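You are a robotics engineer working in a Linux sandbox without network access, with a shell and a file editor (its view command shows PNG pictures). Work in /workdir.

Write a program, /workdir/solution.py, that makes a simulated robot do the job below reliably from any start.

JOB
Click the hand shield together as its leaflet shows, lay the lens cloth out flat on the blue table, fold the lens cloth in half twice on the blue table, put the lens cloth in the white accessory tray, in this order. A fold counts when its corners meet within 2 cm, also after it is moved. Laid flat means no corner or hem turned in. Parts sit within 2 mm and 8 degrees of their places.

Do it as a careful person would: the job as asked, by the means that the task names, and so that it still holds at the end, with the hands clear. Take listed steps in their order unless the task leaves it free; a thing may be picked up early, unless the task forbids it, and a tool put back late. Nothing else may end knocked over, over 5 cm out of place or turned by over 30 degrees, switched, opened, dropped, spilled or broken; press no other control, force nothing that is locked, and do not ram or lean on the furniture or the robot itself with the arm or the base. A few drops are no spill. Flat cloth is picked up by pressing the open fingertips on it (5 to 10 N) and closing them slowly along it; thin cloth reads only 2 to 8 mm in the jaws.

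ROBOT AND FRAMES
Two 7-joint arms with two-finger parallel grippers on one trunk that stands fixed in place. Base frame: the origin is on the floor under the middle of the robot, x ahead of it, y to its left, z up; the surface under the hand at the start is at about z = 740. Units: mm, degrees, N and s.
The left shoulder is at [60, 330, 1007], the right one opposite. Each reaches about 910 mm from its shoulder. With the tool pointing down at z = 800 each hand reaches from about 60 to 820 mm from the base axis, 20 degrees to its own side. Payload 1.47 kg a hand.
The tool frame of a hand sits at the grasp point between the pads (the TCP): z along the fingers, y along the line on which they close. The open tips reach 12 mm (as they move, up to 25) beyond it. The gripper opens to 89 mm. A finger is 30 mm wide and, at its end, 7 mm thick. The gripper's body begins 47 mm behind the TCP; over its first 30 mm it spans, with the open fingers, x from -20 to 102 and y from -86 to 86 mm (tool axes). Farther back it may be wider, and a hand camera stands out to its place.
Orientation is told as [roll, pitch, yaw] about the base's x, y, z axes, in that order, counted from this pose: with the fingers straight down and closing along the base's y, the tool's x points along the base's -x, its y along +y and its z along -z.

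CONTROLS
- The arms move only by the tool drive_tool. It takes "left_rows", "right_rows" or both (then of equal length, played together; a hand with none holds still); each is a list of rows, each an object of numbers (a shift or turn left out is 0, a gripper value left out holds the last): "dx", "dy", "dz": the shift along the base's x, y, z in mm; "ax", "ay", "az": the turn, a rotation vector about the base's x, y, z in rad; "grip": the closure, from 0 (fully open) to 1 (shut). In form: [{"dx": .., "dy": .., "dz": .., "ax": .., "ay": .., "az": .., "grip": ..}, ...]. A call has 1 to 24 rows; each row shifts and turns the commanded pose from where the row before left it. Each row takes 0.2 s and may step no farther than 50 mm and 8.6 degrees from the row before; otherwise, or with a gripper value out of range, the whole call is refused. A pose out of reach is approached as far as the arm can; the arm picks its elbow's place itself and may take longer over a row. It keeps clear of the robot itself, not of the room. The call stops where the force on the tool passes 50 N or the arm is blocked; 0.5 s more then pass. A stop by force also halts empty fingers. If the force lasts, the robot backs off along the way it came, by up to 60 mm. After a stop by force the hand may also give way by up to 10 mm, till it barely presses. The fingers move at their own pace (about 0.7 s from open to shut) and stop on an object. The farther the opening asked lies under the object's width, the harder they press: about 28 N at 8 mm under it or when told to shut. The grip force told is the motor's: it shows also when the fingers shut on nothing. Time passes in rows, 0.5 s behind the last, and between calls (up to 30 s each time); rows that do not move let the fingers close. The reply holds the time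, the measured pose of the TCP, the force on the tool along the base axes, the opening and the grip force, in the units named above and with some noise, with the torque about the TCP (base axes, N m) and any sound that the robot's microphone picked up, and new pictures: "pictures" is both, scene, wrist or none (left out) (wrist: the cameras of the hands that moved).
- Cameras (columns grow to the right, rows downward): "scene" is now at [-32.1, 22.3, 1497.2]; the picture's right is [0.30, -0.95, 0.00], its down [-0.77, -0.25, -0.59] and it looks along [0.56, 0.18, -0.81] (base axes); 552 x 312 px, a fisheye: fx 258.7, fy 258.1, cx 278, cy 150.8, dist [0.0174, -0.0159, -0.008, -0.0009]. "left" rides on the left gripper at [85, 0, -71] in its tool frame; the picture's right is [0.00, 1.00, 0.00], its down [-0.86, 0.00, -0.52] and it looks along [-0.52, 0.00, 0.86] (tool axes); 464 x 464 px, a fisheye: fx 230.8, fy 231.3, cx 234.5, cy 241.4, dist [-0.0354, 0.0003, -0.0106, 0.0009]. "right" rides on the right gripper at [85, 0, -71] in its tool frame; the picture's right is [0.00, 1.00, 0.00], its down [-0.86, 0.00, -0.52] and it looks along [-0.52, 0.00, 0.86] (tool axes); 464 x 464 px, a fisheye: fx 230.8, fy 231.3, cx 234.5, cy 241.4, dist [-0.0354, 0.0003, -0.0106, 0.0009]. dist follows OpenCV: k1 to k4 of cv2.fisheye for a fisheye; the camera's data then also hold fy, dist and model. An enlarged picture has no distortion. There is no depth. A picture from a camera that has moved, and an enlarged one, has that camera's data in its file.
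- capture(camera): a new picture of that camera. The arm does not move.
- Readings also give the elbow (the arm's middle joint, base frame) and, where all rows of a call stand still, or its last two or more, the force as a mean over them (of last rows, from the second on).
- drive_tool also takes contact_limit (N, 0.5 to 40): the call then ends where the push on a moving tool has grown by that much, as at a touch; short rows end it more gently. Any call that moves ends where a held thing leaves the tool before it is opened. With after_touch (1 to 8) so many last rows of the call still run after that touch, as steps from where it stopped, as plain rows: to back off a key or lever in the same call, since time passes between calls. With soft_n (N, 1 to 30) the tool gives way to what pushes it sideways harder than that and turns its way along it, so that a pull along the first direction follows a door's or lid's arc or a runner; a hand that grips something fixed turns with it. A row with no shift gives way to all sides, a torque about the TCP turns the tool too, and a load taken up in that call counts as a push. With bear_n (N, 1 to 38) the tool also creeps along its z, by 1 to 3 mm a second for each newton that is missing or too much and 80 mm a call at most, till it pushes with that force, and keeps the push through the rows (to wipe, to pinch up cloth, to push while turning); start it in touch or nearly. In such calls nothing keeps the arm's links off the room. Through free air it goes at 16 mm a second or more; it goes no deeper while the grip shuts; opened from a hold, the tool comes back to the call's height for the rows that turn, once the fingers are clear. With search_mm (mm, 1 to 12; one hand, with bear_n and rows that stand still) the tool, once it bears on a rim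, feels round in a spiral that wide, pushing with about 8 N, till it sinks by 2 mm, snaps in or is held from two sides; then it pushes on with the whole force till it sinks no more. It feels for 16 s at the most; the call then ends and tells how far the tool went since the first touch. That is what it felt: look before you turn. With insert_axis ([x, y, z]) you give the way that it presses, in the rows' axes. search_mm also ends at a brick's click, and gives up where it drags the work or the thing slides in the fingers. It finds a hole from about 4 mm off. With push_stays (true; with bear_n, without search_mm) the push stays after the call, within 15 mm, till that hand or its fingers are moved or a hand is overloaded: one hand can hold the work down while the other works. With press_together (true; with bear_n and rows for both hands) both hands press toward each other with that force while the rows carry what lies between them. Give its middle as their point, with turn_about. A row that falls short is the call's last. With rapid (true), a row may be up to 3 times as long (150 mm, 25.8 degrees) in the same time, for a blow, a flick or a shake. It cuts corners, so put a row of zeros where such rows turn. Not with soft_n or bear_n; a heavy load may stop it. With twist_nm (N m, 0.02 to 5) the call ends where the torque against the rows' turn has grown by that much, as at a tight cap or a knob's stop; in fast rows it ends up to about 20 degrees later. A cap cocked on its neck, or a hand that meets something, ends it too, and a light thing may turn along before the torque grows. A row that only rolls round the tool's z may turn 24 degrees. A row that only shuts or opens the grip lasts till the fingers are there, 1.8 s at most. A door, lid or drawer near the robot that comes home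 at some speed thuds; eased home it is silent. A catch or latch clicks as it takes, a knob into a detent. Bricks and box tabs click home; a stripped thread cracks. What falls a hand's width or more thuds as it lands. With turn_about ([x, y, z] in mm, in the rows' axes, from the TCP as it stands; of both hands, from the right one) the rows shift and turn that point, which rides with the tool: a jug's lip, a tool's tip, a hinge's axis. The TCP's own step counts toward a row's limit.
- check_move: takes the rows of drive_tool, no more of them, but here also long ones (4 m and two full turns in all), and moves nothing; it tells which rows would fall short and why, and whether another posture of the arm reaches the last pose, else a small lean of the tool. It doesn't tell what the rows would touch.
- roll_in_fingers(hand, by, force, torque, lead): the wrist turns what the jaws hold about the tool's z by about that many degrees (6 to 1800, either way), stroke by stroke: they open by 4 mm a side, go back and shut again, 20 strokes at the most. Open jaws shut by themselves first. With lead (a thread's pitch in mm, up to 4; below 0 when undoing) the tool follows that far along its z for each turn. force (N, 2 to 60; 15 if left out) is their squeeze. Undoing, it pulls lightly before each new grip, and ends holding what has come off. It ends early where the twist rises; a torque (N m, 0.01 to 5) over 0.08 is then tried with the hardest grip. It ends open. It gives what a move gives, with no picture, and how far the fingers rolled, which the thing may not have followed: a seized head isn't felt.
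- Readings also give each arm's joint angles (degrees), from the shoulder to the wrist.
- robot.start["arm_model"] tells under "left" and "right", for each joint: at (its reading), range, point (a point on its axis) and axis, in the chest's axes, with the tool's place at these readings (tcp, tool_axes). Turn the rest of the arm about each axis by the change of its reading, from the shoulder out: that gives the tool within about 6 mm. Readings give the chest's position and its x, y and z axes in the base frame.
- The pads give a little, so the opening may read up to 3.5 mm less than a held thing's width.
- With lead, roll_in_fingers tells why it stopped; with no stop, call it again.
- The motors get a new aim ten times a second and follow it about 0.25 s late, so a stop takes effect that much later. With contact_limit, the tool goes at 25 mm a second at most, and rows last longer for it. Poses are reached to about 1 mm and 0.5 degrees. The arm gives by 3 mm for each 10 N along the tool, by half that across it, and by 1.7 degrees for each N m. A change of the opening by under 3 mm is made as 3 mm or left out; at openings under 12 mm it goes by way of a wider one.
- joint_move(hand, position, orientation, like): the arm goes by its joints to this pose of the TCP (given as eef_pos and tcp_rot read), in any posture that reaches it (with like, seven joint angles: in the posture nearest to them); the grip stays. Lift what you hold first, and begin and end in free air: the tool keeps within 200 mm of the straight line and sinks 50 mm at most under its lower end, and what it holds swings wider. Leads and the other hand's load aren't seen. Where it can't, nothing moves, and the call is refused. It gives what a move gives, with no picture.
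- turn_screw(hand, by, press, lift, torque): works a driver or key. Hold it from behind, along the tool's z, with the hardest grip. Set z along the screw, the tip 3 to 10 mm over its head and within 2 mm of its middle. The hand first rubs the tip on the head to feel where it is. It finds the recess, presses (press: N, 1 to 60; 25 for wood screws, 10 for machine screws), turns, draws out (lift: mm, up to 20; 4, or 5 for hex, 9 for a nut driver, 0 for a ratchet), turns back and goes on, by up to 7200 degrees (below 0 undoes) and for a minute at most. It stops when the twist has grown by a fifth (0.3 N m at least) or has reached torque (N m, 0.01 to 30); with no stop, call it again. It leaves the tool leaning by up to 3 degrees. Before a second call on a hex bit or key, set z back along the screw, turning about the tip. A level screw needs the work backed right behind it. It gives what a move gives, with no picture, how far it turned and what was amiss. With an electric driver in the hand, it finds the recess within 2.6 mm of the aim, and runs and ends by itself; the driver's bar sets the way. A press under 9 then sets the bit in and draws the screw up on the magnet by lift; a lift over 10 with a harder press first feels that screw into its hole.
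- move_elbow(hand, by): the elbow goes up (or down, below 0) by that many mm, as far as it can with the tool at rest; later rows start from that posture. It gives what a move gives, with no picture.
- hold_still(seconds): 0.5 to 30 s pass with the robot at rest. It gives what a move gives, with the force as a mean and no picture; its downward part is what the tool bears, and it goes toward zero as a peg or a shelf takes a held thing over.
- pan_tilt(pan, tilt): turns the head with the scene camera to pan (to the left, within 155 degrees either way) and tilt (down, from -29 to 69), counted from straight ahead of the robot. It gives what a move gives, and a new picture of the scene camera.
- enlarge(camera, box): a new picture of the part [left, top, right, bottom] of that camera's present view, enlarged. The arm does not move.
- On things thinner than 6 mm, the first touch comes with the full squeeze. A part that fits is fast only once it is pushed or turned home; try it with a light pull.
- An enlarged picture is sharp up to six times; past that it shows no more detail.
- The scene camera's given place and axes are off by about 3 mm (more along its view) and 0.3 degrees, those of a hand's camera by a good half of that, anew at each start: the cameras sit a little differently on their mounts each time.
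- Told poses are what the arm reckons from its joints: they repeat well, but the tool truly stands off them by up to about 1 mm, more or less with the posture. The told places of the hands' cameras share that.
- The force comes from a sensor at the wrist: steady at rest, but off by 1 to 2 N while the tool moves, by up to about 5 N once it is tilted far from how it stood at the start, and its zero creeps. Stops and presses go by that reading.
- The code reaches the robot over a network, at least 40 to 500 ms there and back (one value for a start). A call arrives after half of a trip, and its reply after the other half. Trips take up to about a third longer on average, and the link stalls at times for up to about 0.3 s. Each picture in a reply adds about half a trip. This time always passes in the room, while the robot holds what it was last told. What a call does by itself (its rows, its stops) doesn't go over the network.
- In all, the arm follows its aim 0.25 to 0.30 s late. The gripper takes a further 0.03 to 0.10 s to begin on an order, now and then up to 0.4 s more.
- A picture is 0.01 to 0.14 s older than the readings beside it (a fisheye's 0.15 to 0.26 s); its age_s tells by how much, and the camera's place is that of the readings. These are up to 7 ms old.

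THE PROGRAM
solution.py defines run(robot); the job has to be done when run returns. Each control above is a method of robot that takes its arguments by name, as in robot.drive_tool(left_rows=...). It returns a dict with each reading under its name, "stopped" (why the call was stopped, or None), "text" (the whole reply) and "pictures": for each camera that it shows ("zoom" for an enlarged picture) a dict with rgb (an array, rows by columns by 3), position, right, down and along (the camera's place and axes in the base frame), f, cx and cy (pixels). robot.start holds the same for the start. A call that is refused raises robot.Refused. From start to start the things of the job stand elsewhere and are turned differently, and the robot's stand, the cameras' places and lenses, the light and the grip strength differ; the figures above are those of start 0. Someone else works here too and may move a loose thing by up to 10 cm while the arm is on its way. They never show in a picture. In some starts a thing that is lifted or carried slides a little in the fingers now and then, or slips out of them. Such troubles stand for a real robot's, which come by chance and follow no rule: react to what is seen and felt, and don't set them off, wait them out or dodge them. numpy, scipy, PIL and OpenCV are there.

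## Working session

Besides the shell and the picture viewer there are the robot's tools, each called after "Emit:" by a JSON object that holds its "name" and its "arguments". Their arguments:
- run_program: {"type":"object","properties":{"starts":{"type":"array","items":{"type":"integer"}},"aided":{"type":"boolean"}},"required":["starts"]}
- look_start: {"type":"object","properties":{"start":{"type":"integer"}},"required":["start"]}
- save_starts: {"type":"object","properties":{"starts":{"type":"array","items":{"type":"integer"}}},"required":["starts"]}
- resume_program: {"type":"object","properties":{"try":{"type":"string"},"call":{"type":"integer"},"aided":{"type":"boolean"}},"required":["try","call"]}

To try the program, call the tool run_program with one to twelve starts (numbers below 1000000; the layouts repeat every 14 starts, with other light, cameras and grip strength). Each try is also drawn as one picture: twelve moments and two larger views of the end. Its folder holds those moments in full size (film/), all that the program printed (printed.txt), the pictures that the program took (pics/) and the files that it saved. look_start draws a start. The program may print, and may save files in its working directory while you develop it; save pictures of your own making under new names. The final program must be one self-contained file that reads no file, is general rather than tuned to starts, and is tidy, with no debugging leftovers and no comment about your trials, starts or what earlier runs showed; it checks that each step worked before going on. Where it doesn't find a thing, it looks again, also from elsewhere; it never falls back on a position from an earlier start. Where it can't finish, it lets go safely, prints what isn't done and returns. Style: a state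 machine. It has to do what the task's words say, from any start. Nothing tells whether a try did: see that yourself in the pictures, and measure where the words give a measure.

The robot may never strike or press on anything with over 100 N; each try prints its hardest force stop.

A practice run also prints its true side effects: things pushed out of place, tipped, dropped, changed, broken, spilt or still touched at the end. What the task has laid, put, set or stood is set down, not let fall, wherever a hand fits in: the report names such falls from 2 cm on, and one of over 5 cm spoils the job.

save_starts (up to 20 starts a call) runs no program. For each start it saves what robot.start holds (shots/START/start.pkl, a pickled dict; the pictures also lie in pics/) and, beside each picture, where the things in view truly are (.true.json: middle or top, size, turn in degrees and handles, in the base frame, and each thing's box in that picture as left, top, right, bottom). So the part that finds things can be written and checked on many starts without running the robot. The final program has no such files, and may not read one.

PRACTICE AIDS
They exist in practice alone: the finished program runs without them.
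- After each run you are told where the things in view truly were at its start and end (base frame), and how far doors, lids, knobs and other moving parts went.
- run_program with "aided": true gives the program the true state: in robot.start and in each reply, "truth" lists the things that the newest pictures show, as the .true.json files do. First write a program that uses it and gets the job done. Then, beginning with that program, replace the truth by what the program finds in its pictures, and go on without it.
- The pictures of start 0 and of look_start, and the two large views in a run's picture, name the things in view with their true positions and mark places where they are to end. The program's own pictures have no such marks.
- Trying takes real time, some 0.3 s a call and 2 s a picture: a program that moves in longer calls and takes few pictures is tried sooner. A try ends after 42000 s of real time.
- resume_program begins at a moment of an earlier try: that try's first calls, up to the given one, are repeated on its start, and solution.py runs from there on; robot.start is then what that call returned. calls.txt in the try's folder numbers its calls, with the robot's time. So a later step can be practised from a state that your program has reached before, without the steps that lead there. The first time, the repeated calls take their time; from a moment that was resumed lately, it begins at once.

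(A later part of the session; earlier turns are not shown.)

```bash
cd /workdir; ls; ls dev; wc -l dev/*.py solution.py
```

```text
__pycache__
dev
pics
runs
shots
solution.py
start0
base.py
chk.py
cl.py
cl2.py
cl3.py
clear.py
core.py
dbg.py
e1.py
e10.py
e11.py
e12.py
e2.py
e3.py
e4.py
e5.py
e6.py
e7.py
e8.py
e9.py
fake.py
ident.py
ids.py
lg.sh
mk.sh
mont.py
off.py
ov.py
sh2.py
shape.py
t1.py
t2.py
    58 dev/base.py
    11 dev/chk.py
   120 dev/cl.py
   321 dev/cl2.py
   320 dev/cl3.py
    39 dev/clear.py
   322 dev/core.py
    27 dev/dbg.py
    18 dev/e1.py
    54 dev/e10.py
    71 dev/e11.py
    72 dev/e12.py
    28 dev/e2.py
    26 dev/e3.py
   107 dev/e4.py
    35 dev/e5.py
    29 dev/e6.py
    30 dev/e7.py
     8 dev/e8.py
    41 dev/e9.py
    42 dev/fake.py
    10 dev/ident.py
     6 dev/ids.py
    14 dev/mont.py
    22 dev/off.py
    17 dev/ov.py
    24 dev/sh2.py
    68 dev/shape.py
    17 dev/t1.py
     5 dev/t2.py
   839 solution.py
  2801 total
```

```bash
cd /workdir; cat dev/core.py
```

```text
import math

import cv2
import numpy as np
from scipy import ndimage, optimize
from scipy.spatial.transform import Rotation

DOWN = np.diag([-1.0, 1.0, -1.0])
UP = np.array([0.0, 0.0, 1.0])
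CAMERA_IN_TOOL = np.array([85.0, 0.0, -71.0])


class Trouble(Exception):
    """A step did not work."""


# ---------------------------------------------------------------- geometry

def unit(v):
    v = np.asarray(v, float)
    return v / max(np.linalg.norm(v), 1e-9)


def length(v):
    return float(np.linalg.norm(v))


def at(xy, z):
    return np.array([xy[0], xy[1], z], float)


def heading(degrees):
    return np.array([math.cos(math.radians(degrees)), math.sin(math.radians(degrees))])


def bearing(v):
    return math.degrees(math.atan2(v[1], v[0]))


def wrap(degrees, period=360.0):
    return (degrees + period / 2) % period - period / 2


def turn(axis, degrees):
    return Rotation.from_rotvec(unit(axis) * math.radians(degrees)).as_matrix()


def rotvec(matrix):
    return Rotation.from_matrix(matrix).as_rotvec()


def tool(yaw, lean=0.0, toward=0.0):
    """Fingers down, turned by yaw, then leant so that they point toward a bearing."""
    return turn(at(heading(toward - 90), 0), lean) @ turn(UP, yaw) @ DOWN


def frame(along, closing):
    """The tool's axes from the way the fingers point and the line on which they close."""
    z = unit(along)
    y = unit(closing - z * np.dot(closing, z))
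    return np.column_stack([np.cross(y, z), y, z])


def angles_of(axes):
    return [float(a) for a in Rotation.from_matrix(axes @ DOWN.T).as_euler("xyz", degrees=True)]


def grip_for(opening):
    return float(np.clip(1 - opening / 88.8, 0, 1))


# ---------------------------------------------------------------- cameras

def project(pic, points):
    d = np.asarray(points, float) - pic["position"]
    x, y, z = d @ pic["right"], d @ pic["down"], d @ pic["along"]
    if pic.get("model") == "fisheye":
        r = np.maximum(np.hypot(x, y), 1e-9)
        t = np.arctan2(r, z)
        s = t * np.polyval(np.r_[pic["dist"][::-1], 1], t * t) / r
    else:
        s = 1 / np.maximum(z, 1e-6)
    return np.stack([pic["cx"] + pic["f"] * x * s, pic["cy"] + pic.get("fy", pic["f"]) * y * s], -1)


def rays(pic, pixels):
    pixels = np.asarray(pixels, float)
    x = (pixels[..., 0] - pic["cx"]) / pic["f"]
    y = (pixels[..., 1] - pic["cy"]) / pic.get("fy", pic["f"])
    z = np.ones_like(x)
    if pic.get("model") == "fisheye":
        r = np.maximum(np.hypot(x, y), 1e-9)
        t = r.copy()
        for _ in range(8):
            t = r / np.polyval(np.r_[pic["dist"][::-1], 1], np.minimum(t, 1.5) ** 2)
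        x, y, z = x * np.sin(t) / r, y * np.sin(t) / r, np.cos(t)
    d = x[..., None] * pic["right"] + y[..., None] * pic["down"] + z[..., None] * pic["along"]
    return d / np.linalg.norm(d, axis=-1, keepdims=True)


def on_plane(pic, pixels, z):
    d = rays(pic, pixels)
    return pic["position"] + d * ((z - pic["position"][2]) / d[..., 2])[..., None]


def box_round(pic, points):
    """The part of the picture that holds these points."""
    pixels = project(pic, points)
    height, width = pic["rgb"].shape[:2]
    low = np.clip(pixels.min(0), 0, [width - 20, height - 20])
    high = np.clip(pixels.max(0), low + 20, [width, height])
    return [int(low[0]), int(low[1]), int(high[0]), int(high[1])]


def square(centre, half, z):
    return np.array([[centre[0] + a * half, centre[1] + b * half, z] for a in (-1, 0, 1) for b in (-1, 0, 1)])


class Plan:
    """A picture redrawn on a level plane as seen from above: rows run along x, columns along y."""

    def __init__(self, pic, centre, half, z, step=1.0):
        self.pic, self.z, self.step = pic, z, step
        half = np.broadcast_to(half, 2)
        self.origin = np.asarray(centre[:2], float) - half
        i, j = np.mgrid[:int(2 * half[0] / step) + 1, :int(2 * half[1] / step) + 1]
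        self.x, self.y = self.origin[0] + i * step, self.origin[1] + j * step
        pixels = project(pic, np.dstack([self.x, self.y, np.full(i.shape, z)])).astype(np.float32)
        height, width = pic["rgb"].shape[:2]
        self.seen = (pixels >= 0).all(2) & (pixels[..., 0] <= width - 1) & (pixels[..., 1] <= height - 1)
        self.rgb = cv2.remap(np.ascontiguousarray(pic["rgb"]), pixels[..., 0], pixels[..., 1], cv2.INTER_LINEAR)

    def place(self, cells):
        """Base x, y of (column, row) cells."""
        return self.origin + np.asarray(cells, float)[..., ::-1] * self.step

    def cell(self, xy):
        return ((np.asarray(xy, float)[..., :2] - self.origin) / self.step)[..., ::-1]


# ---------------------------------------------------------------- arms

class Kinematics:
    """The arm's own model: where the tool is for given joints, and the reverse."""

    def __init__(self, model, chest, chest_axes):
        axes = np.array(chest_axes, float).T
        self.zero = np.radians(model["at"])
        self.limits = np.radians(model["range"])
        self.points = np.array(model["point"]) @ axes.T + chest
        self.axes = np.array([unit(axes @ a) for a in model["axis"]])
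        self.tcp = axes @ model["tcp"] + chest
        self.tool = axes @ np.array(model["tool_axes"]).T
        self.shoulder = self.points[0]

    def forward(self, joints):
        spin, shift = np.eye(3), np.zeros(3)
        points, axes = [], []
        turns = Rotation.from_rotvec(self.axes * (joints - self.zero)[:, None]).as_matrix()
        for point, axis, step in zip(self.points, self.axes, turns):
            points.append(spin @ point + shift)
            axes.append(spin @ axis)
            shift = shift + spin @ (point - step @ point)
            spin = spin @ step
        return spin @ self.tcp + shift, spin @ self.tool, np.array(points), np.array(axes)

    def solve(self, position, axes, seed):
        """Joints near the seed that reach the pose, or None."""
        joints = np.array(seed, float)
        for _ in range(60):
            p, r, points, joint_axes = self.forward(joints)
            error = np.r_[(position - p) / 300, rotvec(axes @ r.T)]
            if length(error) < 1e-3:
                return joints
            jacobian = np.vstack([np.cross(joint_axes, p - points).T / 300, joint_axes.T])
            step = jacobian.T @ np.linalg.solve(jacobian @ jacobian.T + 2e-3 * np.eye(6), error)
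            joints = joints + step * min(1, 0.4 / max(np.abs(step).max(), 1e-9))
        return None

    def margin(self, joints):
        """Degrees left to the nearest joint limit or to the stretched elbow."""
        room = np.minimum(joints - self.limits[:, 0], self.limits[:, 1] - joints)
        return float(min(np.degrees(room).min(), np.degrees(joints[3]) - 22))

    def posture(self, position, axes):
        """Elbow-up joints for the pose, or None."""
        reach = position - self.shoulder
        first = math.radians(bearing(reach)) * self.axes[0][2]
        best = None
        for last in (-2.0, 0.0, 2.0):
            joints = self.solve(position, axes, [first, 0.3, 0, 1.7, 0, 1.2, last])
            if joints is not None:
                joints[6] = wrap(joints[6], 2 * math.pi)
                cost = abs(joints[2]) + abs(joints[4])
                if self.margin(joints) > 0 and (best is None or cost < best[0]):
                    best = cost, joints
        return None if best is None else best[1]


class Arm:
    """One arm. It keeps track of the commanded pose, from which drive_tool's rows count."""

    def __init__(self, rig, name):
        start = rig.robot.start
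        self.rig, self.name = rig, name
        self.model = Kinematics(rig.arm_model[name], np.array(start["chest position"]), start["chest axes"])
        self.sync()

    def reading(self, key):
        return self.rig.last[f"{self.name}_{key}"]

    @property
    def position(self):
        return np.array(self.reading("eef_pos"), float)

    @property
    def axes(self):
        return Rotation.from_euler("xyz", self.reading("tcp_rot"), degrees=True).as_matrix() @ DOWN

    @property
    def joints(self):
        return np.radians(self.reading("joint angles"))

    @property
    def opening(self):
        return float(self.reading("grip_width"))

    @property
    def force(self):
        return np.array(self.reading("wrist_force"), float)

    def sync(self):
        self.aim, self.aim_axes = self.position, self.axes

    def rows(self, position=None, axes=None, opening=None, speed=240.0, count=None):
        """Rows for a straight move from the commanded pose, which is moved on to its end."""
        position = self.aim if position is None else np.asarray(position, float)
        axes = self.aim_axes if axes is None else axes
        shift, spin = position - self.aim, rotvec(axes @ self.aim_axes.T)
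        count = count or max(1, math.ceil(length(shift) / (0.2 * speed)), math.ceil(length(spin) / 0.145))
        row = dict(zip(("dx", "dy", "dz", "ax", "ay", "az"), map(float, np.r_[shift, spin] / count)))
        if opening is not None:
            row["grip"] = grip_for(opening)
        self.aim, self.aim_axes = position.copy(), axes
        return [dict(row) for _ in range(count)]

    def drive(self, rows, **options):
        return self.rig.drive({self: rows}, **options)

    def move(self, position=None, axes=None, opening=None, speed=240.0, **options):
        return self.drive(self.rows(position, axes, opening, speed), **options)

    def travel(self, position, axes):
        """Go through free air to a pose, by the joints where a straight move would wind up the wrist."""
        position = np.asarray(position, float)
        goal = self.model.posture(position, axes)
        if goal is not None and np.abs(goal - self.joints)[[2, 4]].max() < 0.8 and self.passable(position, axes):
            return self.move(position, axes)
        like = {} if goal is None else {"like": [float(a) for a in np.degrees(goal)]}
        self.rig.note(self.rig.robot.joint_move(hand=self.name, position=[float(v) for v in position],
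                                                orientation=angles_of(axes), **like))
        self.aim, self.aim_axes = position.copy(), axes

    def passable(self, position, axes, joints=None, start=None):
        """The joints at the end of a straight move, if they keep off their limits on the way."""
        joints = self.joints if joints is None else joints
        first, first_axes = start or (self.aim, self.aim_axes)
        spin = rotvec(axes @ first_axes.T)
        count = max(1, math.ceil(length(position - first) / 120), math.ceil(length(spin) / 0.5))
        for s in np.arange(1, count + 1) / count:
            joints = self.model.solve(first + s * (position - first),
                                      Rotation.from_rotvec(s * spin).as_matrix() @ first_axes, joints)
            if joints is None or self.model.margin(joints) < 6:
                return None
        return list(joints)


class Rig:
    """The robot with its two arms and its latest readings."""

    def __init__(self, robot):
        self.robot, self.last = robot, robot.start
        self.arm_model = robot.start.get("arm_model")
        self.left, self.right = Arm(self, "left"), Arm(self, "right")
        self.lenses = dict(robot.start["pictures"])

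    def note(self, reply):
        self.last = {**self.last, **reply}
        return reply

    def drive(self, plan, **options):
        """Play rows for one or both arms; the reply of the last call."""
        count = max(len(rows) for rows in plan.values())
        plan = {arm: rows + [{}] * (count - len(rows)) for arm, rows in plan.items()}
        for first in range(0, count, 24):
            part = {f"{arm.name}_rows": rows[first:first + 24] for arm, rows in plan.items()}
            reply = self.note(self.robot.drive_tool(**part, **options))
            if reply["stopped"]:
                break
        for arm in plan:
            if reply["stopped"] or "bear_n" in options or "soft_n" in options or length(arm.aim - arm.position) > 12:
                arm.sync()
        return reply

    def capture(self, camera):
        self.seen = self.robot.capture(camera=camera)
        return self.seen["pictures"][camera]

    def enlarge(self, camera, box):
        self.seen = self.robot.enlarge(camera=camera, box=box)
        return self.seen["pictures"]["zoom"]

    def lens(self, arm):
        """The data of a hand's camera where it stands now."""
        if arm.name not in self.lenses:
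            self.lenses[arm.name] = self.capture(arm.name)
        r, lens = arm.axes, self.lenses[arm.name]
        return dict(lens, position=arm.position + r @ CAMERA_IN_TOOL, right=r[:, 1],
                    down=r @ [-0.856, 0, -0.517], along=r @ [-0.517, 0, 0.856])

    def close_up(self, arm, points):
        return self.enlarge(arm.name, box_round(self.lens(arm), points))
```

```bash
cd /workdir; cat dev/shape.py dev/sh2.py dev/cl3.py
```

```text
TABLE = 740.0
TIP = 25.0
CLOTH = 293.0
PINCH = 32.0
OPT = {}

def yellow(rgb):
    c = cv2.GaussianBlur(rgb, (3, 3), 0).astype(float)
    r, g, b = c[..., 0], c[..., 1], c[..., 2]
    return (g - b > 0.16 * g + 4) & (g > 0.7 * r) & (r > 0.95 * g) & ((g - b > 0.36 * g) | (r > 245))

def largest(mask):
    labels, count = ndimage.label(mask)
    return labels == 1 + np.argmax(ndimage.sum(mask, labels, range(1, count + 1))) if count else mask

class Shape:
    """The cloth's outline in a plan."""
    def __init__(self, plan, zone=True):
        self.plan = plan
        c = cv2.GaussianBlur(plan.rgb, (3, 3), 0).astype(float)
        sure = largest(ndimage.binary_opening(yellow(plan.rgb) & plan.seen & zone, iterations=2))
        pale = (c[..., 0] - c[..., 2] > 4) & (c[..., 1] > 0.7 * c[..., 0]) & plan.seen & zone
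        self.mask = ndimage.binary_fill_holes(ndimage.binary_dilation(sure, iterations=int(6 / plan.step), mask=pale | sure))
        self.area = self.mask.sum() * plan.step ** 2
        if self.area < 200: raise Trouble("no cloth in view")
        self.outline = plan.place(max(cv2.findContours(self.mask.astype(np.uint8), cv2.RETR_EXTERNAL, cv2.CHAIN_APPROX_NONE)[0], key=len)[:, 0])
        self.middle = np.array([plan.x[self.mask].mean(), plan.y[self.mask].mean()])

    def extreme(self, way, near=None, radius=1e9):
        o = self.outline
        if near is not None:
            d = np.linalg.norm(o - near, axis=1)
            o = o[d <= max(radius, d.min() + 10)]
        return o[np.argmax(o @ way)]

    def inward(self, tip, radius=45):
        m = self.mask & (np.hypot(self.plan.x - tip[0], self.plan.y - tip[1]) < radius)
        return unit([self.plan.x[m].mean() - tip[0], self.plan.y[m].mean() - tip[1]])

    def angle(self, tip, radius=45):
        m = self.mask & (np.hypot(self.plan.x - tip[0], self.plan.y - tip[1]) < radius)
        return 360 * m.sum() * self.plan.step ** 2 / (math.pi * radius ** 2)

    def foothold(self, target, opening, yaw, side=1, cover=0.92, allowed=True):
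        """The place nearest to the target at which the low edges of both fingertips stand on the cloth."""
        plan = self.plan
        n = int((opening / 2 + 16) / plan.step); i, j = np.mgrid[-n:n + 1, -n:n + 1] * plan.step
        a, c = heading(yaw - 180) * side, heading(yaw + 90)
        u, v = i * a[0] + j * a[1], i * c[0] + j * c[1]
        ok = self.mask & allowed
        for s in (-1, 1):
            k = ((u >= -2) & (u <= 6) & (s * v >= opening / 2 - 2) & (s * v <= opening / 2 + 7)).astype(np.float32)
            ok &= cv2.filter2D(self.mask.astype(np.float32), -1, k / k.sum(), borderType=cv2.BORDER_CONSTANT) >= cover
        d = np.where(ok, np.hypot(plan.x - target[0], plan.y - target[1]), 1e9)
        q = np.unravel_index(np.argmin(d), d.shape)
        return np.array([plan.x[q], plan.y[q]]) if ok.any() else None

    def corners(self):
        """Near right, near left, far left, far right."""
        slant = wrap(cv2.minAreaRect(self.outline.astype(np.float32))[2], 90)
        return [self.extreme(heading(slant + a)) for a in (-135, 135, 45, -45)]

    def bow(self, a, b):
        """How far the outline strays from the line between two of its points."""
        i, j = sorted(np.argmin(np.linalg.norm(self.outline - p, axis=1)) for p in (a, b))
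        part = min(self.outline[i:j + 1], np.r_[self.outline[j:], self.outline[:i + 1]], key=len)
        way = unit(b - a)
        return float(np.abs((part - a) @ [way[1], -way[0]]).max())

def _rectangle(self):
    slant = wrap(cv2.minAreaRect(self.outline.astype(np.float32))[2], 90)
    for _ in range(3):
        axes = np.array([heading(slant), heading(slant + 90)])
        local = (self.outline - self.middle) @ axes.T
        ends, turns, weights = np.zeros((2, 2)), [], []
        for k in range(2):
            for j, sign in enumerate((-1, 1)):
                along, across = local[:, 1 - k], local[:, k]
                part = (np.abs(along) < 0.7 * np.abs(along).max()) & (sign * across > 0.5 * (sign * across).max())
                ends[k, j] = np.median(across[part])
                turns.append(np.polyfit(along[part], across[part], 1)[0] * (2 * k - 1)); weights.append(part.sum() ** 2)
        slant += math.degrees(np.average(turns, weights=weights))
    return [self.middle + np.array([ends[0, i], ends[1, j]]) @ axes for i, j in ((0, 0), (0, 1), (1, 1), (1, 0))]
Shape.rectangle = _rectangle
def _gap(self, p):
    return max(0.0, -cv2.pointPolygonTest(self.outline.astype(np.float32), (float(p[0]), float(p[1])), True))
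Shape.gap = _gap
def report(shape, tag):
    c = shape.rectangle()
    log(tag, 'area %.3f' % (shape.area / CLOTH ** 2), np.round(c).astype(int).tolist(), 'size', round(length(c[3] - c[0])), round(length(c[1] - c[0])), 'corner gaps', [round(shape.gap(p)) for p in c],
        'side gaps', [round(max(shape.gap(c[i] + s * (c[i - 1] - c[i])) for s in np.linspace(.15, .85, 12))) for i in range(4)])
    return c

def azimuth(arm, p): return bearing(np.asarray(p[:2]) - arm.model.shoulder[:2])

def stance(tip, yaw, lean=0.0, toward=0.0):
    return np.r_[tip, yaw, lean * heading(toward)]

def wrist_distance(arm, tip, along):
    d = np.asarray(tip) - 272 * along - arm.model.shoulder
    return length(d - 76 * unit(d - along * (d @ along)))

def pose_at(arm, s):
    out, best = heading(azimuth(arm, s)), None
    for extra in range(70):
        lean = s[4:] + extra * out
        axes = tool(s[3], length(lean), bearing(lean))
        d = wrist_distance(arm, s[:3], axes[:, 2])
        if best is None or d < best[0] - 0.3: best = d, axes
        if d <= 622: break
    return s[:3] - TIP * best[1][:, 2], best[1]

def stance_of(arm, near=180.0):
    z = arm.aim_axes[:, 2]
    lean, toward = math.degrees(math.acos(min(1, -z[2]))), bearing(z)
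    x = turn(at(heading(toward - 90), 0), -lean) @ arm.aim_axes[:, 0]
    return stance(arm.aim + TIP * z, near + wrap(bearing(x) + 180 - near), lean, toward)

def tip_of(arm): return arm.aim + TIP * arm.aim_axes[:, 2]

def path_rows(paths, speed=220.0, opening=None):
    plan = {a: [] for a in paths}
    last = {a: stance_of(a, p[0][3]) for a, p in paths.items()}
    for k in range(len(next(iter(paths.values())))):
        steps = {a: p[k] - last[a] for a, p in paths.items()}
        n = max(max(math.ceil(length(d[:3]) / (0.2 * speed)), math.ceil(length(d[3:]) / 7.8), 1) for d in steps.values())
        for s in np.arange(1, n + 1) / n:
            poses = {a: pose_at(a, last[a] + s * d) for a, d in steps.items()}
            c = max(max(math.ceil(length(P - a.aim) / 49.5), math.ceil(length(rotvec(R @ a.aim_axes.T)) / 0.148), 1) for a, (P, R) in poses.items())
            for a, (P, R) in poses.items(): plan[a] += a.rows(P, R, opening, count=c)
        last = {a: p[k] for a, p in paths.items()}
    return plan

def follow(rig, paths, speed=220.0, opening=None, **options):
    return rig.drive(path_rows(paths, speed, opening), **options)

def shifted(s, dx=0.0, dy=0.0, dz=0.0):
    return s + [dx, dy, dz, 0, 0, 0]

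def backed(s, by):
    return shifted(s, *(-by * tool(0, length(s[4:]), bearing(s[4:]))[:, 2]))

def go(arm, s, opening=None):
    P, R = pose_at(arm, s)
    if arm.passable(P, R): arm.move(P, R, opening)
    else:
        arm.travel(P + 20 * UP, R); arm.move(P, R, opening)

def look_down(rig, arm, xy, h=350, half=215, tag='', yaw=180):
    az = azimuth(arm, xy)
    if arm.name == 'right': yaw = 180 + az
    for lean in (6, 12, 20, 28, 36):
        R = tool(yaw, lean, yaw - 180)
        P = at(xy, TABLE + h) - R @ CAMERA_IN_TOOL + at(heading(yaw - 180) * h * math.tan(math.radians(8 - lean)) * 0.7, 0)
        if wrist_distance(arm, P + TIP * R[:, 2], R[:, 2]) <= 622: break
    if length(P - arm.aim) > 1: arm.travel(P, R)
    return see(rig, arm, xy, half, tag)

def see(rig, arm, xy, half, tag=''):
    arm.drive([{}])
    pic = rig.close_up(arm, square(xy, half, TABLE)) if half < 80 else rig.capture(arm.name); t = ct(rig.seen, tag)
    OPT['n'] = OPT.get('n', 0) + 1
    keep('over_%02d_%s' % (OPT['n'], tag), (pic, t, xy, half))
    return Shape(Plan(pic, xy, half + 10, TABLE + 2, 1.0 if half > 100 else 0.5))

def peek(rig, tag, xy=None, h=150):
    pic = rig.capture('scene') if 'scene' not in rig.lenses else rig.lenses['scene']
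    rig.lenses['scene'] = pic
    rig.enlarge('scene', box_round(pic, np.r_[square(xy, 180, TABLE), square(xy, 160, TABLE + h)])); ct(rig.seen, tag)

def footing(arm, contact, yaw, lean):
    """The stance in which the low edge of the fingertips stands on the contact."""
    while lean < 48 and wrist_distance(arm, at(contact, TABLE + 8) + at(13 * heading(yaw - 180), 0), tool(yaw, lean, yaw - 180)[:, 2]) > 621: lean += 1
    return stance(at(contact, TABLE) + 14 * np.sign(lean) * tool(yaw, lean, yaw - 180)[:, 0], yaw, lean, yaw - 180)

def pinch(rig, stances, opening, force=7, lift=12):
    follow(rig, {a: [backed(s, 6) + [0, 0, 24, 0, 0, 0], backed(s, 6)] for a, s in stances.items()}, opening=opening)
    rig.drive({a: [{}, {}] for a in stances}, bear_n=force)
    rig.drive({a: [{'grip': 1.0}, {}] for a in stances}, bear_n=force)
    rig.drive({a: [{'grip': 1.0, 'dz': 3.0}] + [{'dz': lift / 2}] * 2 for a in stances})
    for a, s in stances.items():
        a.sync(); log('GRIP', a.name, np.round(s), opening, '->', a.opening, a.reading('grasp_force'))

def unpinch(rig, stances, opening):
    follow(rig, {a: [shifted(s, dz=3)] for a, s in stances.items()}, speed=80)
    rig.drive({a: [{}, {'grip': grip_for(opening)}, {}] for a in stances}, bear_n=3)
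    rig.drive({a: a.rows(a.aim + 35 * UP) for a in stances})

def let_go(rig, arms, opening=26, back=70):
    rig.drive({a: a.rows(opening=opening) + [{}] + a.rows(a.aim - 30 * a.aim_axes[:, 2], speed=80) + a.rows(a.aim + (back - 30) * UP) for a in arms})

def move_tray(rig, centre, yaw, to, to_yaw):
    L = rig.left
    g = lambda c, a: np.asarray(c[:2]) - 107.5 * heading(a)
    L.travel(at(g(centre, yaw), 880), tool(yaw + 90))
    L.drive(L.rows(at(g(centre, yaw), 778), opening=34) + L.rows(opening=0))
    L.drive(L.rows(at(g(to, to_yaw), 778), tool(to_yaw + 90), speed=120) + L.rows(opening=34) + L.rows(at(g(to, to_yaw), 860)))

def span(rig):
    return length(tip_of(rig.left) - tip_of(rig.right))

class Cloth:
    def __init__(self, rig, x0, y0):
        self.rig, self.o = rig, np.array([x0, y0])
        self.L, self.R = rig.left, rig.right
        self.az = azimuth(self.R, self.o + [60, 60])

    def p(self, x, y, z=None):
        return self.o + [x, y] if z is None else at(self.o + [x, y], TABLE + z)

    def survey(self, tag):
        return look_down(self.rig, self.L, self.p(170, 195), tag=tag)

    def holding(self):
        if min(self.L.opening, self.R.opening) < 0.5: raise Trouble('slipped')

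    def follow(self, paths, speed=220.0, opening=None):
        r = follow(self.rig, paths, speed, opening)
        if r['stopped']: raise Trouble(r['stopped'])

    def park_right(self):
        s = stance_of(self.R, 220)
        if s[1] < self.o[1] - 200 and s[2] > TABLE + 200: return
        self.follow({self.R: [shifted(s, dy=-25, dz=max(0, TABLE + 115 - s[2])), stance(self.p(10, -150, 150), s[3], 15, 90), stance(self.p(10, -230, 250), 225)]})

    def take(self, stances, opening):
        self.follow({a: [shifted(s, dz=110)] for a, s in stances.items()})
        for attempt in range(3):
            pinch(self.rig, stances, opening + 6 * attempt)
            stances = {a: s for a, s in stances.items() if a.opening < 1.2}
            if not stances: return
        raise Trouble('pinch')

    def clear_of_board(self, plan, yaw, opening):
        return (plan.y > self.o[1] + 12 + (opening / 2 + 8) * abs(heading(yaw + 90)[1])) & (plan.x > self.o[0] + 4 + (opening / 2 + 8) * abs(heading(yaw + 90)[0]))

    def take_corners(self, goals, tag, opening=40):
        """goals: arm -> (tip, inward, yaw, lean)"""
        rig = self.rig
        for attempt in range(3):
            self.follow({a: [shifted(footing(a, tip + 25 * inward, yaw, lean), dz=95)] for a, (tip, inward, yaw, lean) in goals.items()}, opening=opening)
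            stances = {}
            for a, (tip, inward, yaw, lean) in goals.items():
                shape = see(rig, a, tip + 15 * inward, 60, tag + a.name[0])
                tip = shape.extreme(-inward, tip, 40); inward = shape.inward(tip)
                g = shape.foothold(tip, opening, yaw, np.sign(lean), allowed=self.clear_of_board(shape.plan, yaw, opening))
                if g is None: raise Trouble('no foothold')
                log('corner', a.name, np.round(tip), 'angle', round(shape.angle(tip, 35)), 'inset', np.round(g - tip))
                stances[a] = footing(a, g, yaw, lean); goals[a] = tip, inward, yaw, lean
            pinch(rig, stances, opening)
            goals = {a: g for a, g in goals.items() if a.opening < 1.2}
            if not goals: return
            opening += 5
        raise Trouble('pinch')

    def kite(self, shape, way):
        rig, L, R = self.rig, self.L, self.R
        tip = shape.extreme(heading(way))
        for regrip in range(2):
            g = shape.foothold(tip, 42, 180, allowed=self.clear_of_board(shape.plan, 180, 42))
            if g is None: raise Trouble('no foothold')
            self.take({L: footing(L, g, 180, 8)}, 42)
            side = 135 if OPT['along'] == 0 else 95
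            self.follow({L: [stance(q, 180) for q in (at(g, TABLE + 200), self.p(0, 90, 400), self.p(-70, 70, 380), self.p(-60, 70, 140), self.p(0, 70, 60), self.p(235, side, 60))]})
            self.follow({R: [stance(self.p(-10, -100, 150), 180 + self.az, 35, self.az), stance(self.p(0, 15, 115), 180 + self.az, 35, self.az)]})
            for step in range(6):
                if L.opening < .5: raise Trouble('slipped')
                shape = see(rig, R, self.p(80, 95), 120, 'tail')
                tip = shape.outline[np.argmax(np.linalg.norm(shape.outline - tip_of(L)[:2], axis=1))]
                if shape.outline[:, 0].min() > self.o[0] + 14: break
                self.follow({L: [shifted(stance_of(L), 25, 38 if OPT['along'] == 0 else 14, 42)]}, speed=120)
            log('tail', tip, round(length(tip - tip_of(L)[:2])))
            if length(at(tip, TABLE) - tip_of(L)) > 215: break
            let_go(rig, [L], 45); self.park_right(); shape = self.survey('short'); tip = shape.extreme(heading(-170))
        else: raise Trouble('short kite')
        self.take_corners({R: (tip, shape.inward(tip), 180 + self.az if OPT['along'] == 0 else 270, 25)}, 'A')

    def pair(self, x, y, z, d, lean=35, left_lean=0):
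        return stance(self.p(x, y, z), 180 + self.az, lean, self.az), stance(self.p(x, y + d, z), self.left_yaw, left_lean, -90)

    def both(self, pairs, speed=220.0):
        self.follow({self.R: [p[0] for p in pairs], self.L: [p[1] for p in pairs]}, speed)

    def spread(self, taut):
        rig, L, R = self.rig, self.L, self.R
        d = np.clip(span(rig) - 5, 175, 260)
        self.left_yaw = 180
        self.both([(shifted(stance_of(R, 240), dz=50), shifted(stance_of(L), dz=50)), self.pair(20, 55, 290, d, 42), self.pair(-48, 55, 280, d, 45)])
        self.holding()
        if taut and d < 250:
            r = L.move(L.aim + [0, 255 - d, 0], speed=60, contact_limit=2.0)
            log('stretched', round(d), round(span(rig)), bool(r['stopped'])); d = span(rig) - (8 if r['stopped'] else 0)
        self.both([self.pair(-48, 50, 100, d, 42), self.pair(0, 45, 58, d, 30), self.pair(290, 40, 50, d, 25)], 170)
        self.holding()

    def second_corner(self, shape):
        L, R = self.L, self.R
        tip = shape.extreme(heading(-165)); inward = shape.inward(tip)
        log('D', tip, round(length(tip - tip_of(R)[:2])))
        if length(tip - tip_of(R)[:2]) < 195: raise Trouble('corner too near')
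        self.take_corners({L: (tip, inward, 180 + np.clip(wrap(bearing(inward)), -60, 45), OPT['dlean'])}, 'D')

    def near_hem(self, shape):
        b, c = shape.extreme(heading(-135)), shape.extreme(heading(135))
        log('hem', b, c, round(length(c - b)), 'bow', round(shape.bow(b, c)), 'angles', round(shape.angle(b, 30)), round(shape.angle(c, 30)), 'area', round(shape.area / CLOTH ** 2, 2))
        if shape.area < 0.55 * CLOTH ** 2 or shape.bow(b, c) > 30 or abs(wrap(bearing(c - b) - 90)) > 30: return None
        return b, c, 272 < length(c - b) < 315 and max(shape.angle(b, 30), shape.angle(c, 30)) < 115

    def drag(self, xy, by, opening=0, force=3):
        L = self.L
        self.follow({L: [stance(at(xy, TABLE + 45), 180), stance(at(xy, TABLE + 6 - (12 if opening else 0)), 180)]} if L.opening < opening + 5 and L.opening > opening - 5 else
                    {L: [stance(at(xy, TABLE + 70), 180), stance(at(xy, TABLE + 45), 180), stance(at(xy, TABLE + 6 - (12 if opening else 0)), 180)]}, opening=opening)
        L.drive([{}, {}] + L.rows(L.aim + at(by, 0), speed=90), bear_n=force)
        L.move(L.aim + 40 * UP)

    def lay_back(self, shape, b, c):
        rig, L, R = self.rig, self.L, self.R
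        self.left_yaw = 135
        self.take_corners({R: (b, shape.inward(b), 180 + self.az, 20), L: (c, shape.inward(c), 135, OPT['dlean'])}, 'lay')
        d = span(rig) + 2
        self.both([(shifted(stance_of(R, 240), dz=30), shifted(stance_of(L), dz=30)), self.pair(150, 62, 220, d, 25), self.pair(235, 62, 300, d, 25), self.pair(265, 62, 285, d, 25)])
        self.holding()
        self.both([self.pair(245, 62, 255, d, 25), self.pair(60, 62, 60, d, 30), self.pair(0, 62, 28, d, 33), self.pair(-48, 62, 14, d, 38)], 150)
        peek(rig, 'laid0', self.p(100, 180), 60)
        rig.drive({h: h.rows(opening=45) + [{}] + h.rows(h.aim + [-8, 0, 90]) for h in (L, R)})
        self.park_right()

    def slide_on(self, shape):
        c = shape.corners(); left, right = c[2], c[3]
        goal_r, goal_l = self.p(312, max(32, min(right[1] - self.o[1], 45))), None
        goal_l = goal_r + [0, min(length(left - right), 292)]
        dl, dr = goal_l - left, goal_r - right
        log('slide', dl, dr)
        if OPT['slide'] == 0:
            self.drag((left + right) / 2 - [25, 0], (dl + dr) / 2 - [8, 0], 88)
            shape = self.survey('slid'); c = shape.corners()
            for k, goal, inset in ((3, goal_r, [-22, 20]), (2, goal_l, [-22, -20])):
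                if length(goal - c[k]) > 8: self.drag(c[k] + inset, goal - c[k])
        else:
            self.drag(left + [-22, -20], 0.4 * dl)
            self.drag(right + [-22, 20], 0.75 * dr)
            shape = self.survey('slid'); c = shape.corners()
            self.drag(c[2] + [-22, -20], goal_l - c[2])
            self.drag(c[3] + [-22, 20], goal_r - c[3])

    def measure(self, shape, tag):
        c = shape.corners()
        sides = [length(c[i] - c[i - 1]) for i in range(4)]; bows = [shape.bow(c[i], c[i - 1]) for i in range(4)]; angles = [shape.angle(p, 30) for p in c]
        log(tag, 'area', round(shape.area / CLOTH ** 2, 3), 'corners', np.round(c).astype(int).tolist(), 'sides', np.round(sides), 'bows', np.round(bows), 'angles', np.round(angles))
        return c, sides, bows, angles

    def flat(self, shape):
        c, sides, bows, angles = self.measure(shape, 'flat?')
        return shape.area > 0.92 * CLOTH ** 2 and min(sides) > 272 and max(bows) < 16 and max(angles) < 112

    def fold_one(self, c):
        rig, L, R = self.rig, self.L, self.R
        a, b = (c[0] + c[3]) / 2, (c[1] + c[2]) / 2
        w = unit(b - a); yaw = bearing(w) + 180
        self.take({R: footing(R, a + 6 * w, yaw, 15), L: footing(L, b - 6 * w, yaw, -12)}, OPT['open1'])
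        sr, sl = stance_of(R, 270), stance_of(L, 270)
        half = length(sl[:2] - sr[:2]) / 2 + 1
        start = 188 if self.o[1] > 250 else 205
        middle, goal = (sl[:2] + sr[:2]) / 2, self.p(34 + half, start)
        def both(centre, way, z, lean, right):
            return stance(at(centre - half * heading(way), TABLE + z), way + 180, right, 90), stance(at(centre + half * heading(way), TABLE + z), way + 180, lean, 90)
        way = bearing(w)
        self.both([(shifted(sr, dz=150), shifted(sl, dz=150))] + [both(middle + s * (goal - middle), way * (1 - s), 165, 10 * s, 25 + 17 * s) for s in (.2, .4, .6, .8, 1)], 150)
        self.holding()
        self.both([both(goal, 0, 140, 10, 42), both(goal - [0, 25], 0, 118, 12, 40), both(goal - [0, 138], 0, 13, 22, 26)], 100)
        let_go(rig, (L, R))

    def fold_two(self, c):
        rig, L, R = self.rig, self.L, self.R
        a, b = (c[0] + c[3]) / 2, (c[1] + c[2]) / 2
        w = unit(b - a); yaw = bearing(w) + 180
        self.follow({L: [shifted(footing(L, b - 5 * w, yaw, -OPT['lean2']), dz=100)]})
        shape = see(rig, L, b, 45, 'E')
        o = shape.outline - b; o = o[(np.abs(o @ [w[1], -w[0]]) < 30) & (o @ w > -25)]
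        log('E hem', np.round(np.percentile(o @ w, [5, 50, 95]), 1)); b = b + w * np.median(o @ w)
        edge = footing(L, b - OPT['inset'] * w, yaw, -OPT['lean2'])
        for attempt in range(3):
            pinch(rig, {L: edge}, OPT['open2'])
            keep('lift%d' % OPT['n'], (rig.enlarge('left', [150, 190, 320, 360]), b, w)); ct(rig.seen, 'E lifted'); OPT['n'] += 1
            if L.opening > 2.6: break
            if L.opening > 1.2: unpinch(rig, {L: shifted(edge, *(-10 * w))}, OPT['open2'] + 6)
        else: raise Trouble('one layer only')
        self.take({R: footing(R, a + 6 * w, yaw, 33)}, OPT['open2'])
        sr, sl = stance_of(R, 270), stance_of(L, 270)
        side = np.array([w[1], -w[0]])
        def both(along, z):
            return [np.r_[at(s[:2] + along * side, TABLE + z), s[3:]] for s in (sr, sl)]
        self.both([both(0, 165), both(50, 160)], 130)
        self.holding(); peek(rig, 'hang2', a + 70 * w)
        self.both([both(50, 140), both(25, 118), both(-90, 16)], 100)
        rig.drive({h: h.rows(opening=26) + [{}] + h.rows(h.aim - at(40 * side, 0), speed=80) + h.rows(h.aim + 70 * UP) for h in (L, R)})

    def carry(self, c, goal, slant):
        rig, L = self.rig, self.L
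        if OPT['carry'] < 2:
            w = unit(c[2] - c[0]); contact, lean, opening, hang, half = c[0] + 34 * w, (-12, -28)[OPT['carry']], 40, 188, 102 - 20
            way = heading(slant + 135)
        else:
            m = (c[0] + c[1]) / 2; w = unit((c[2] + c[3]) / 2 - m); contact, lean, opening, hang, half = m + 6 * w, 15, 40, 150, 72 - 20
            way = heading(slant + 90)
        self.take({L: footing(L, contact, bearing(w) + 180, lean)}, opening)
        floor = TABLE + 4; yaw = bearing(way) + 180; s = stance_of(L, 200); start = goal + (hang + 12 - half) * way * (1 if OPT['carry'] < 2 else 0.72)
        self.follow({L: [stance(at(contact + 60 * w, TABLE + hang + 50), s[3], -25, s[3] - 180), stance(at(start, TABLE + hang + 55), yaw, -25, yaw - 180)]}, speed=130)
        peek(rig, 'carried', goal, 220)
        self.follow({L: [stance(at(start, floor + hang), yaw, -25, yaw - 180), stance(at(goal - half * way, floor + 16), yaw, min(lean, -8) if lean < 0 else lean, yaw - 180)]}, speed=100)
        unpinch(rig, {L: shifted(footing(L, goal - (half + 14 * np.sign(lean)) * way, yaw, lean), dz=5)}, opening + 6)
        L.move(L.aim + 60 * UP)
```

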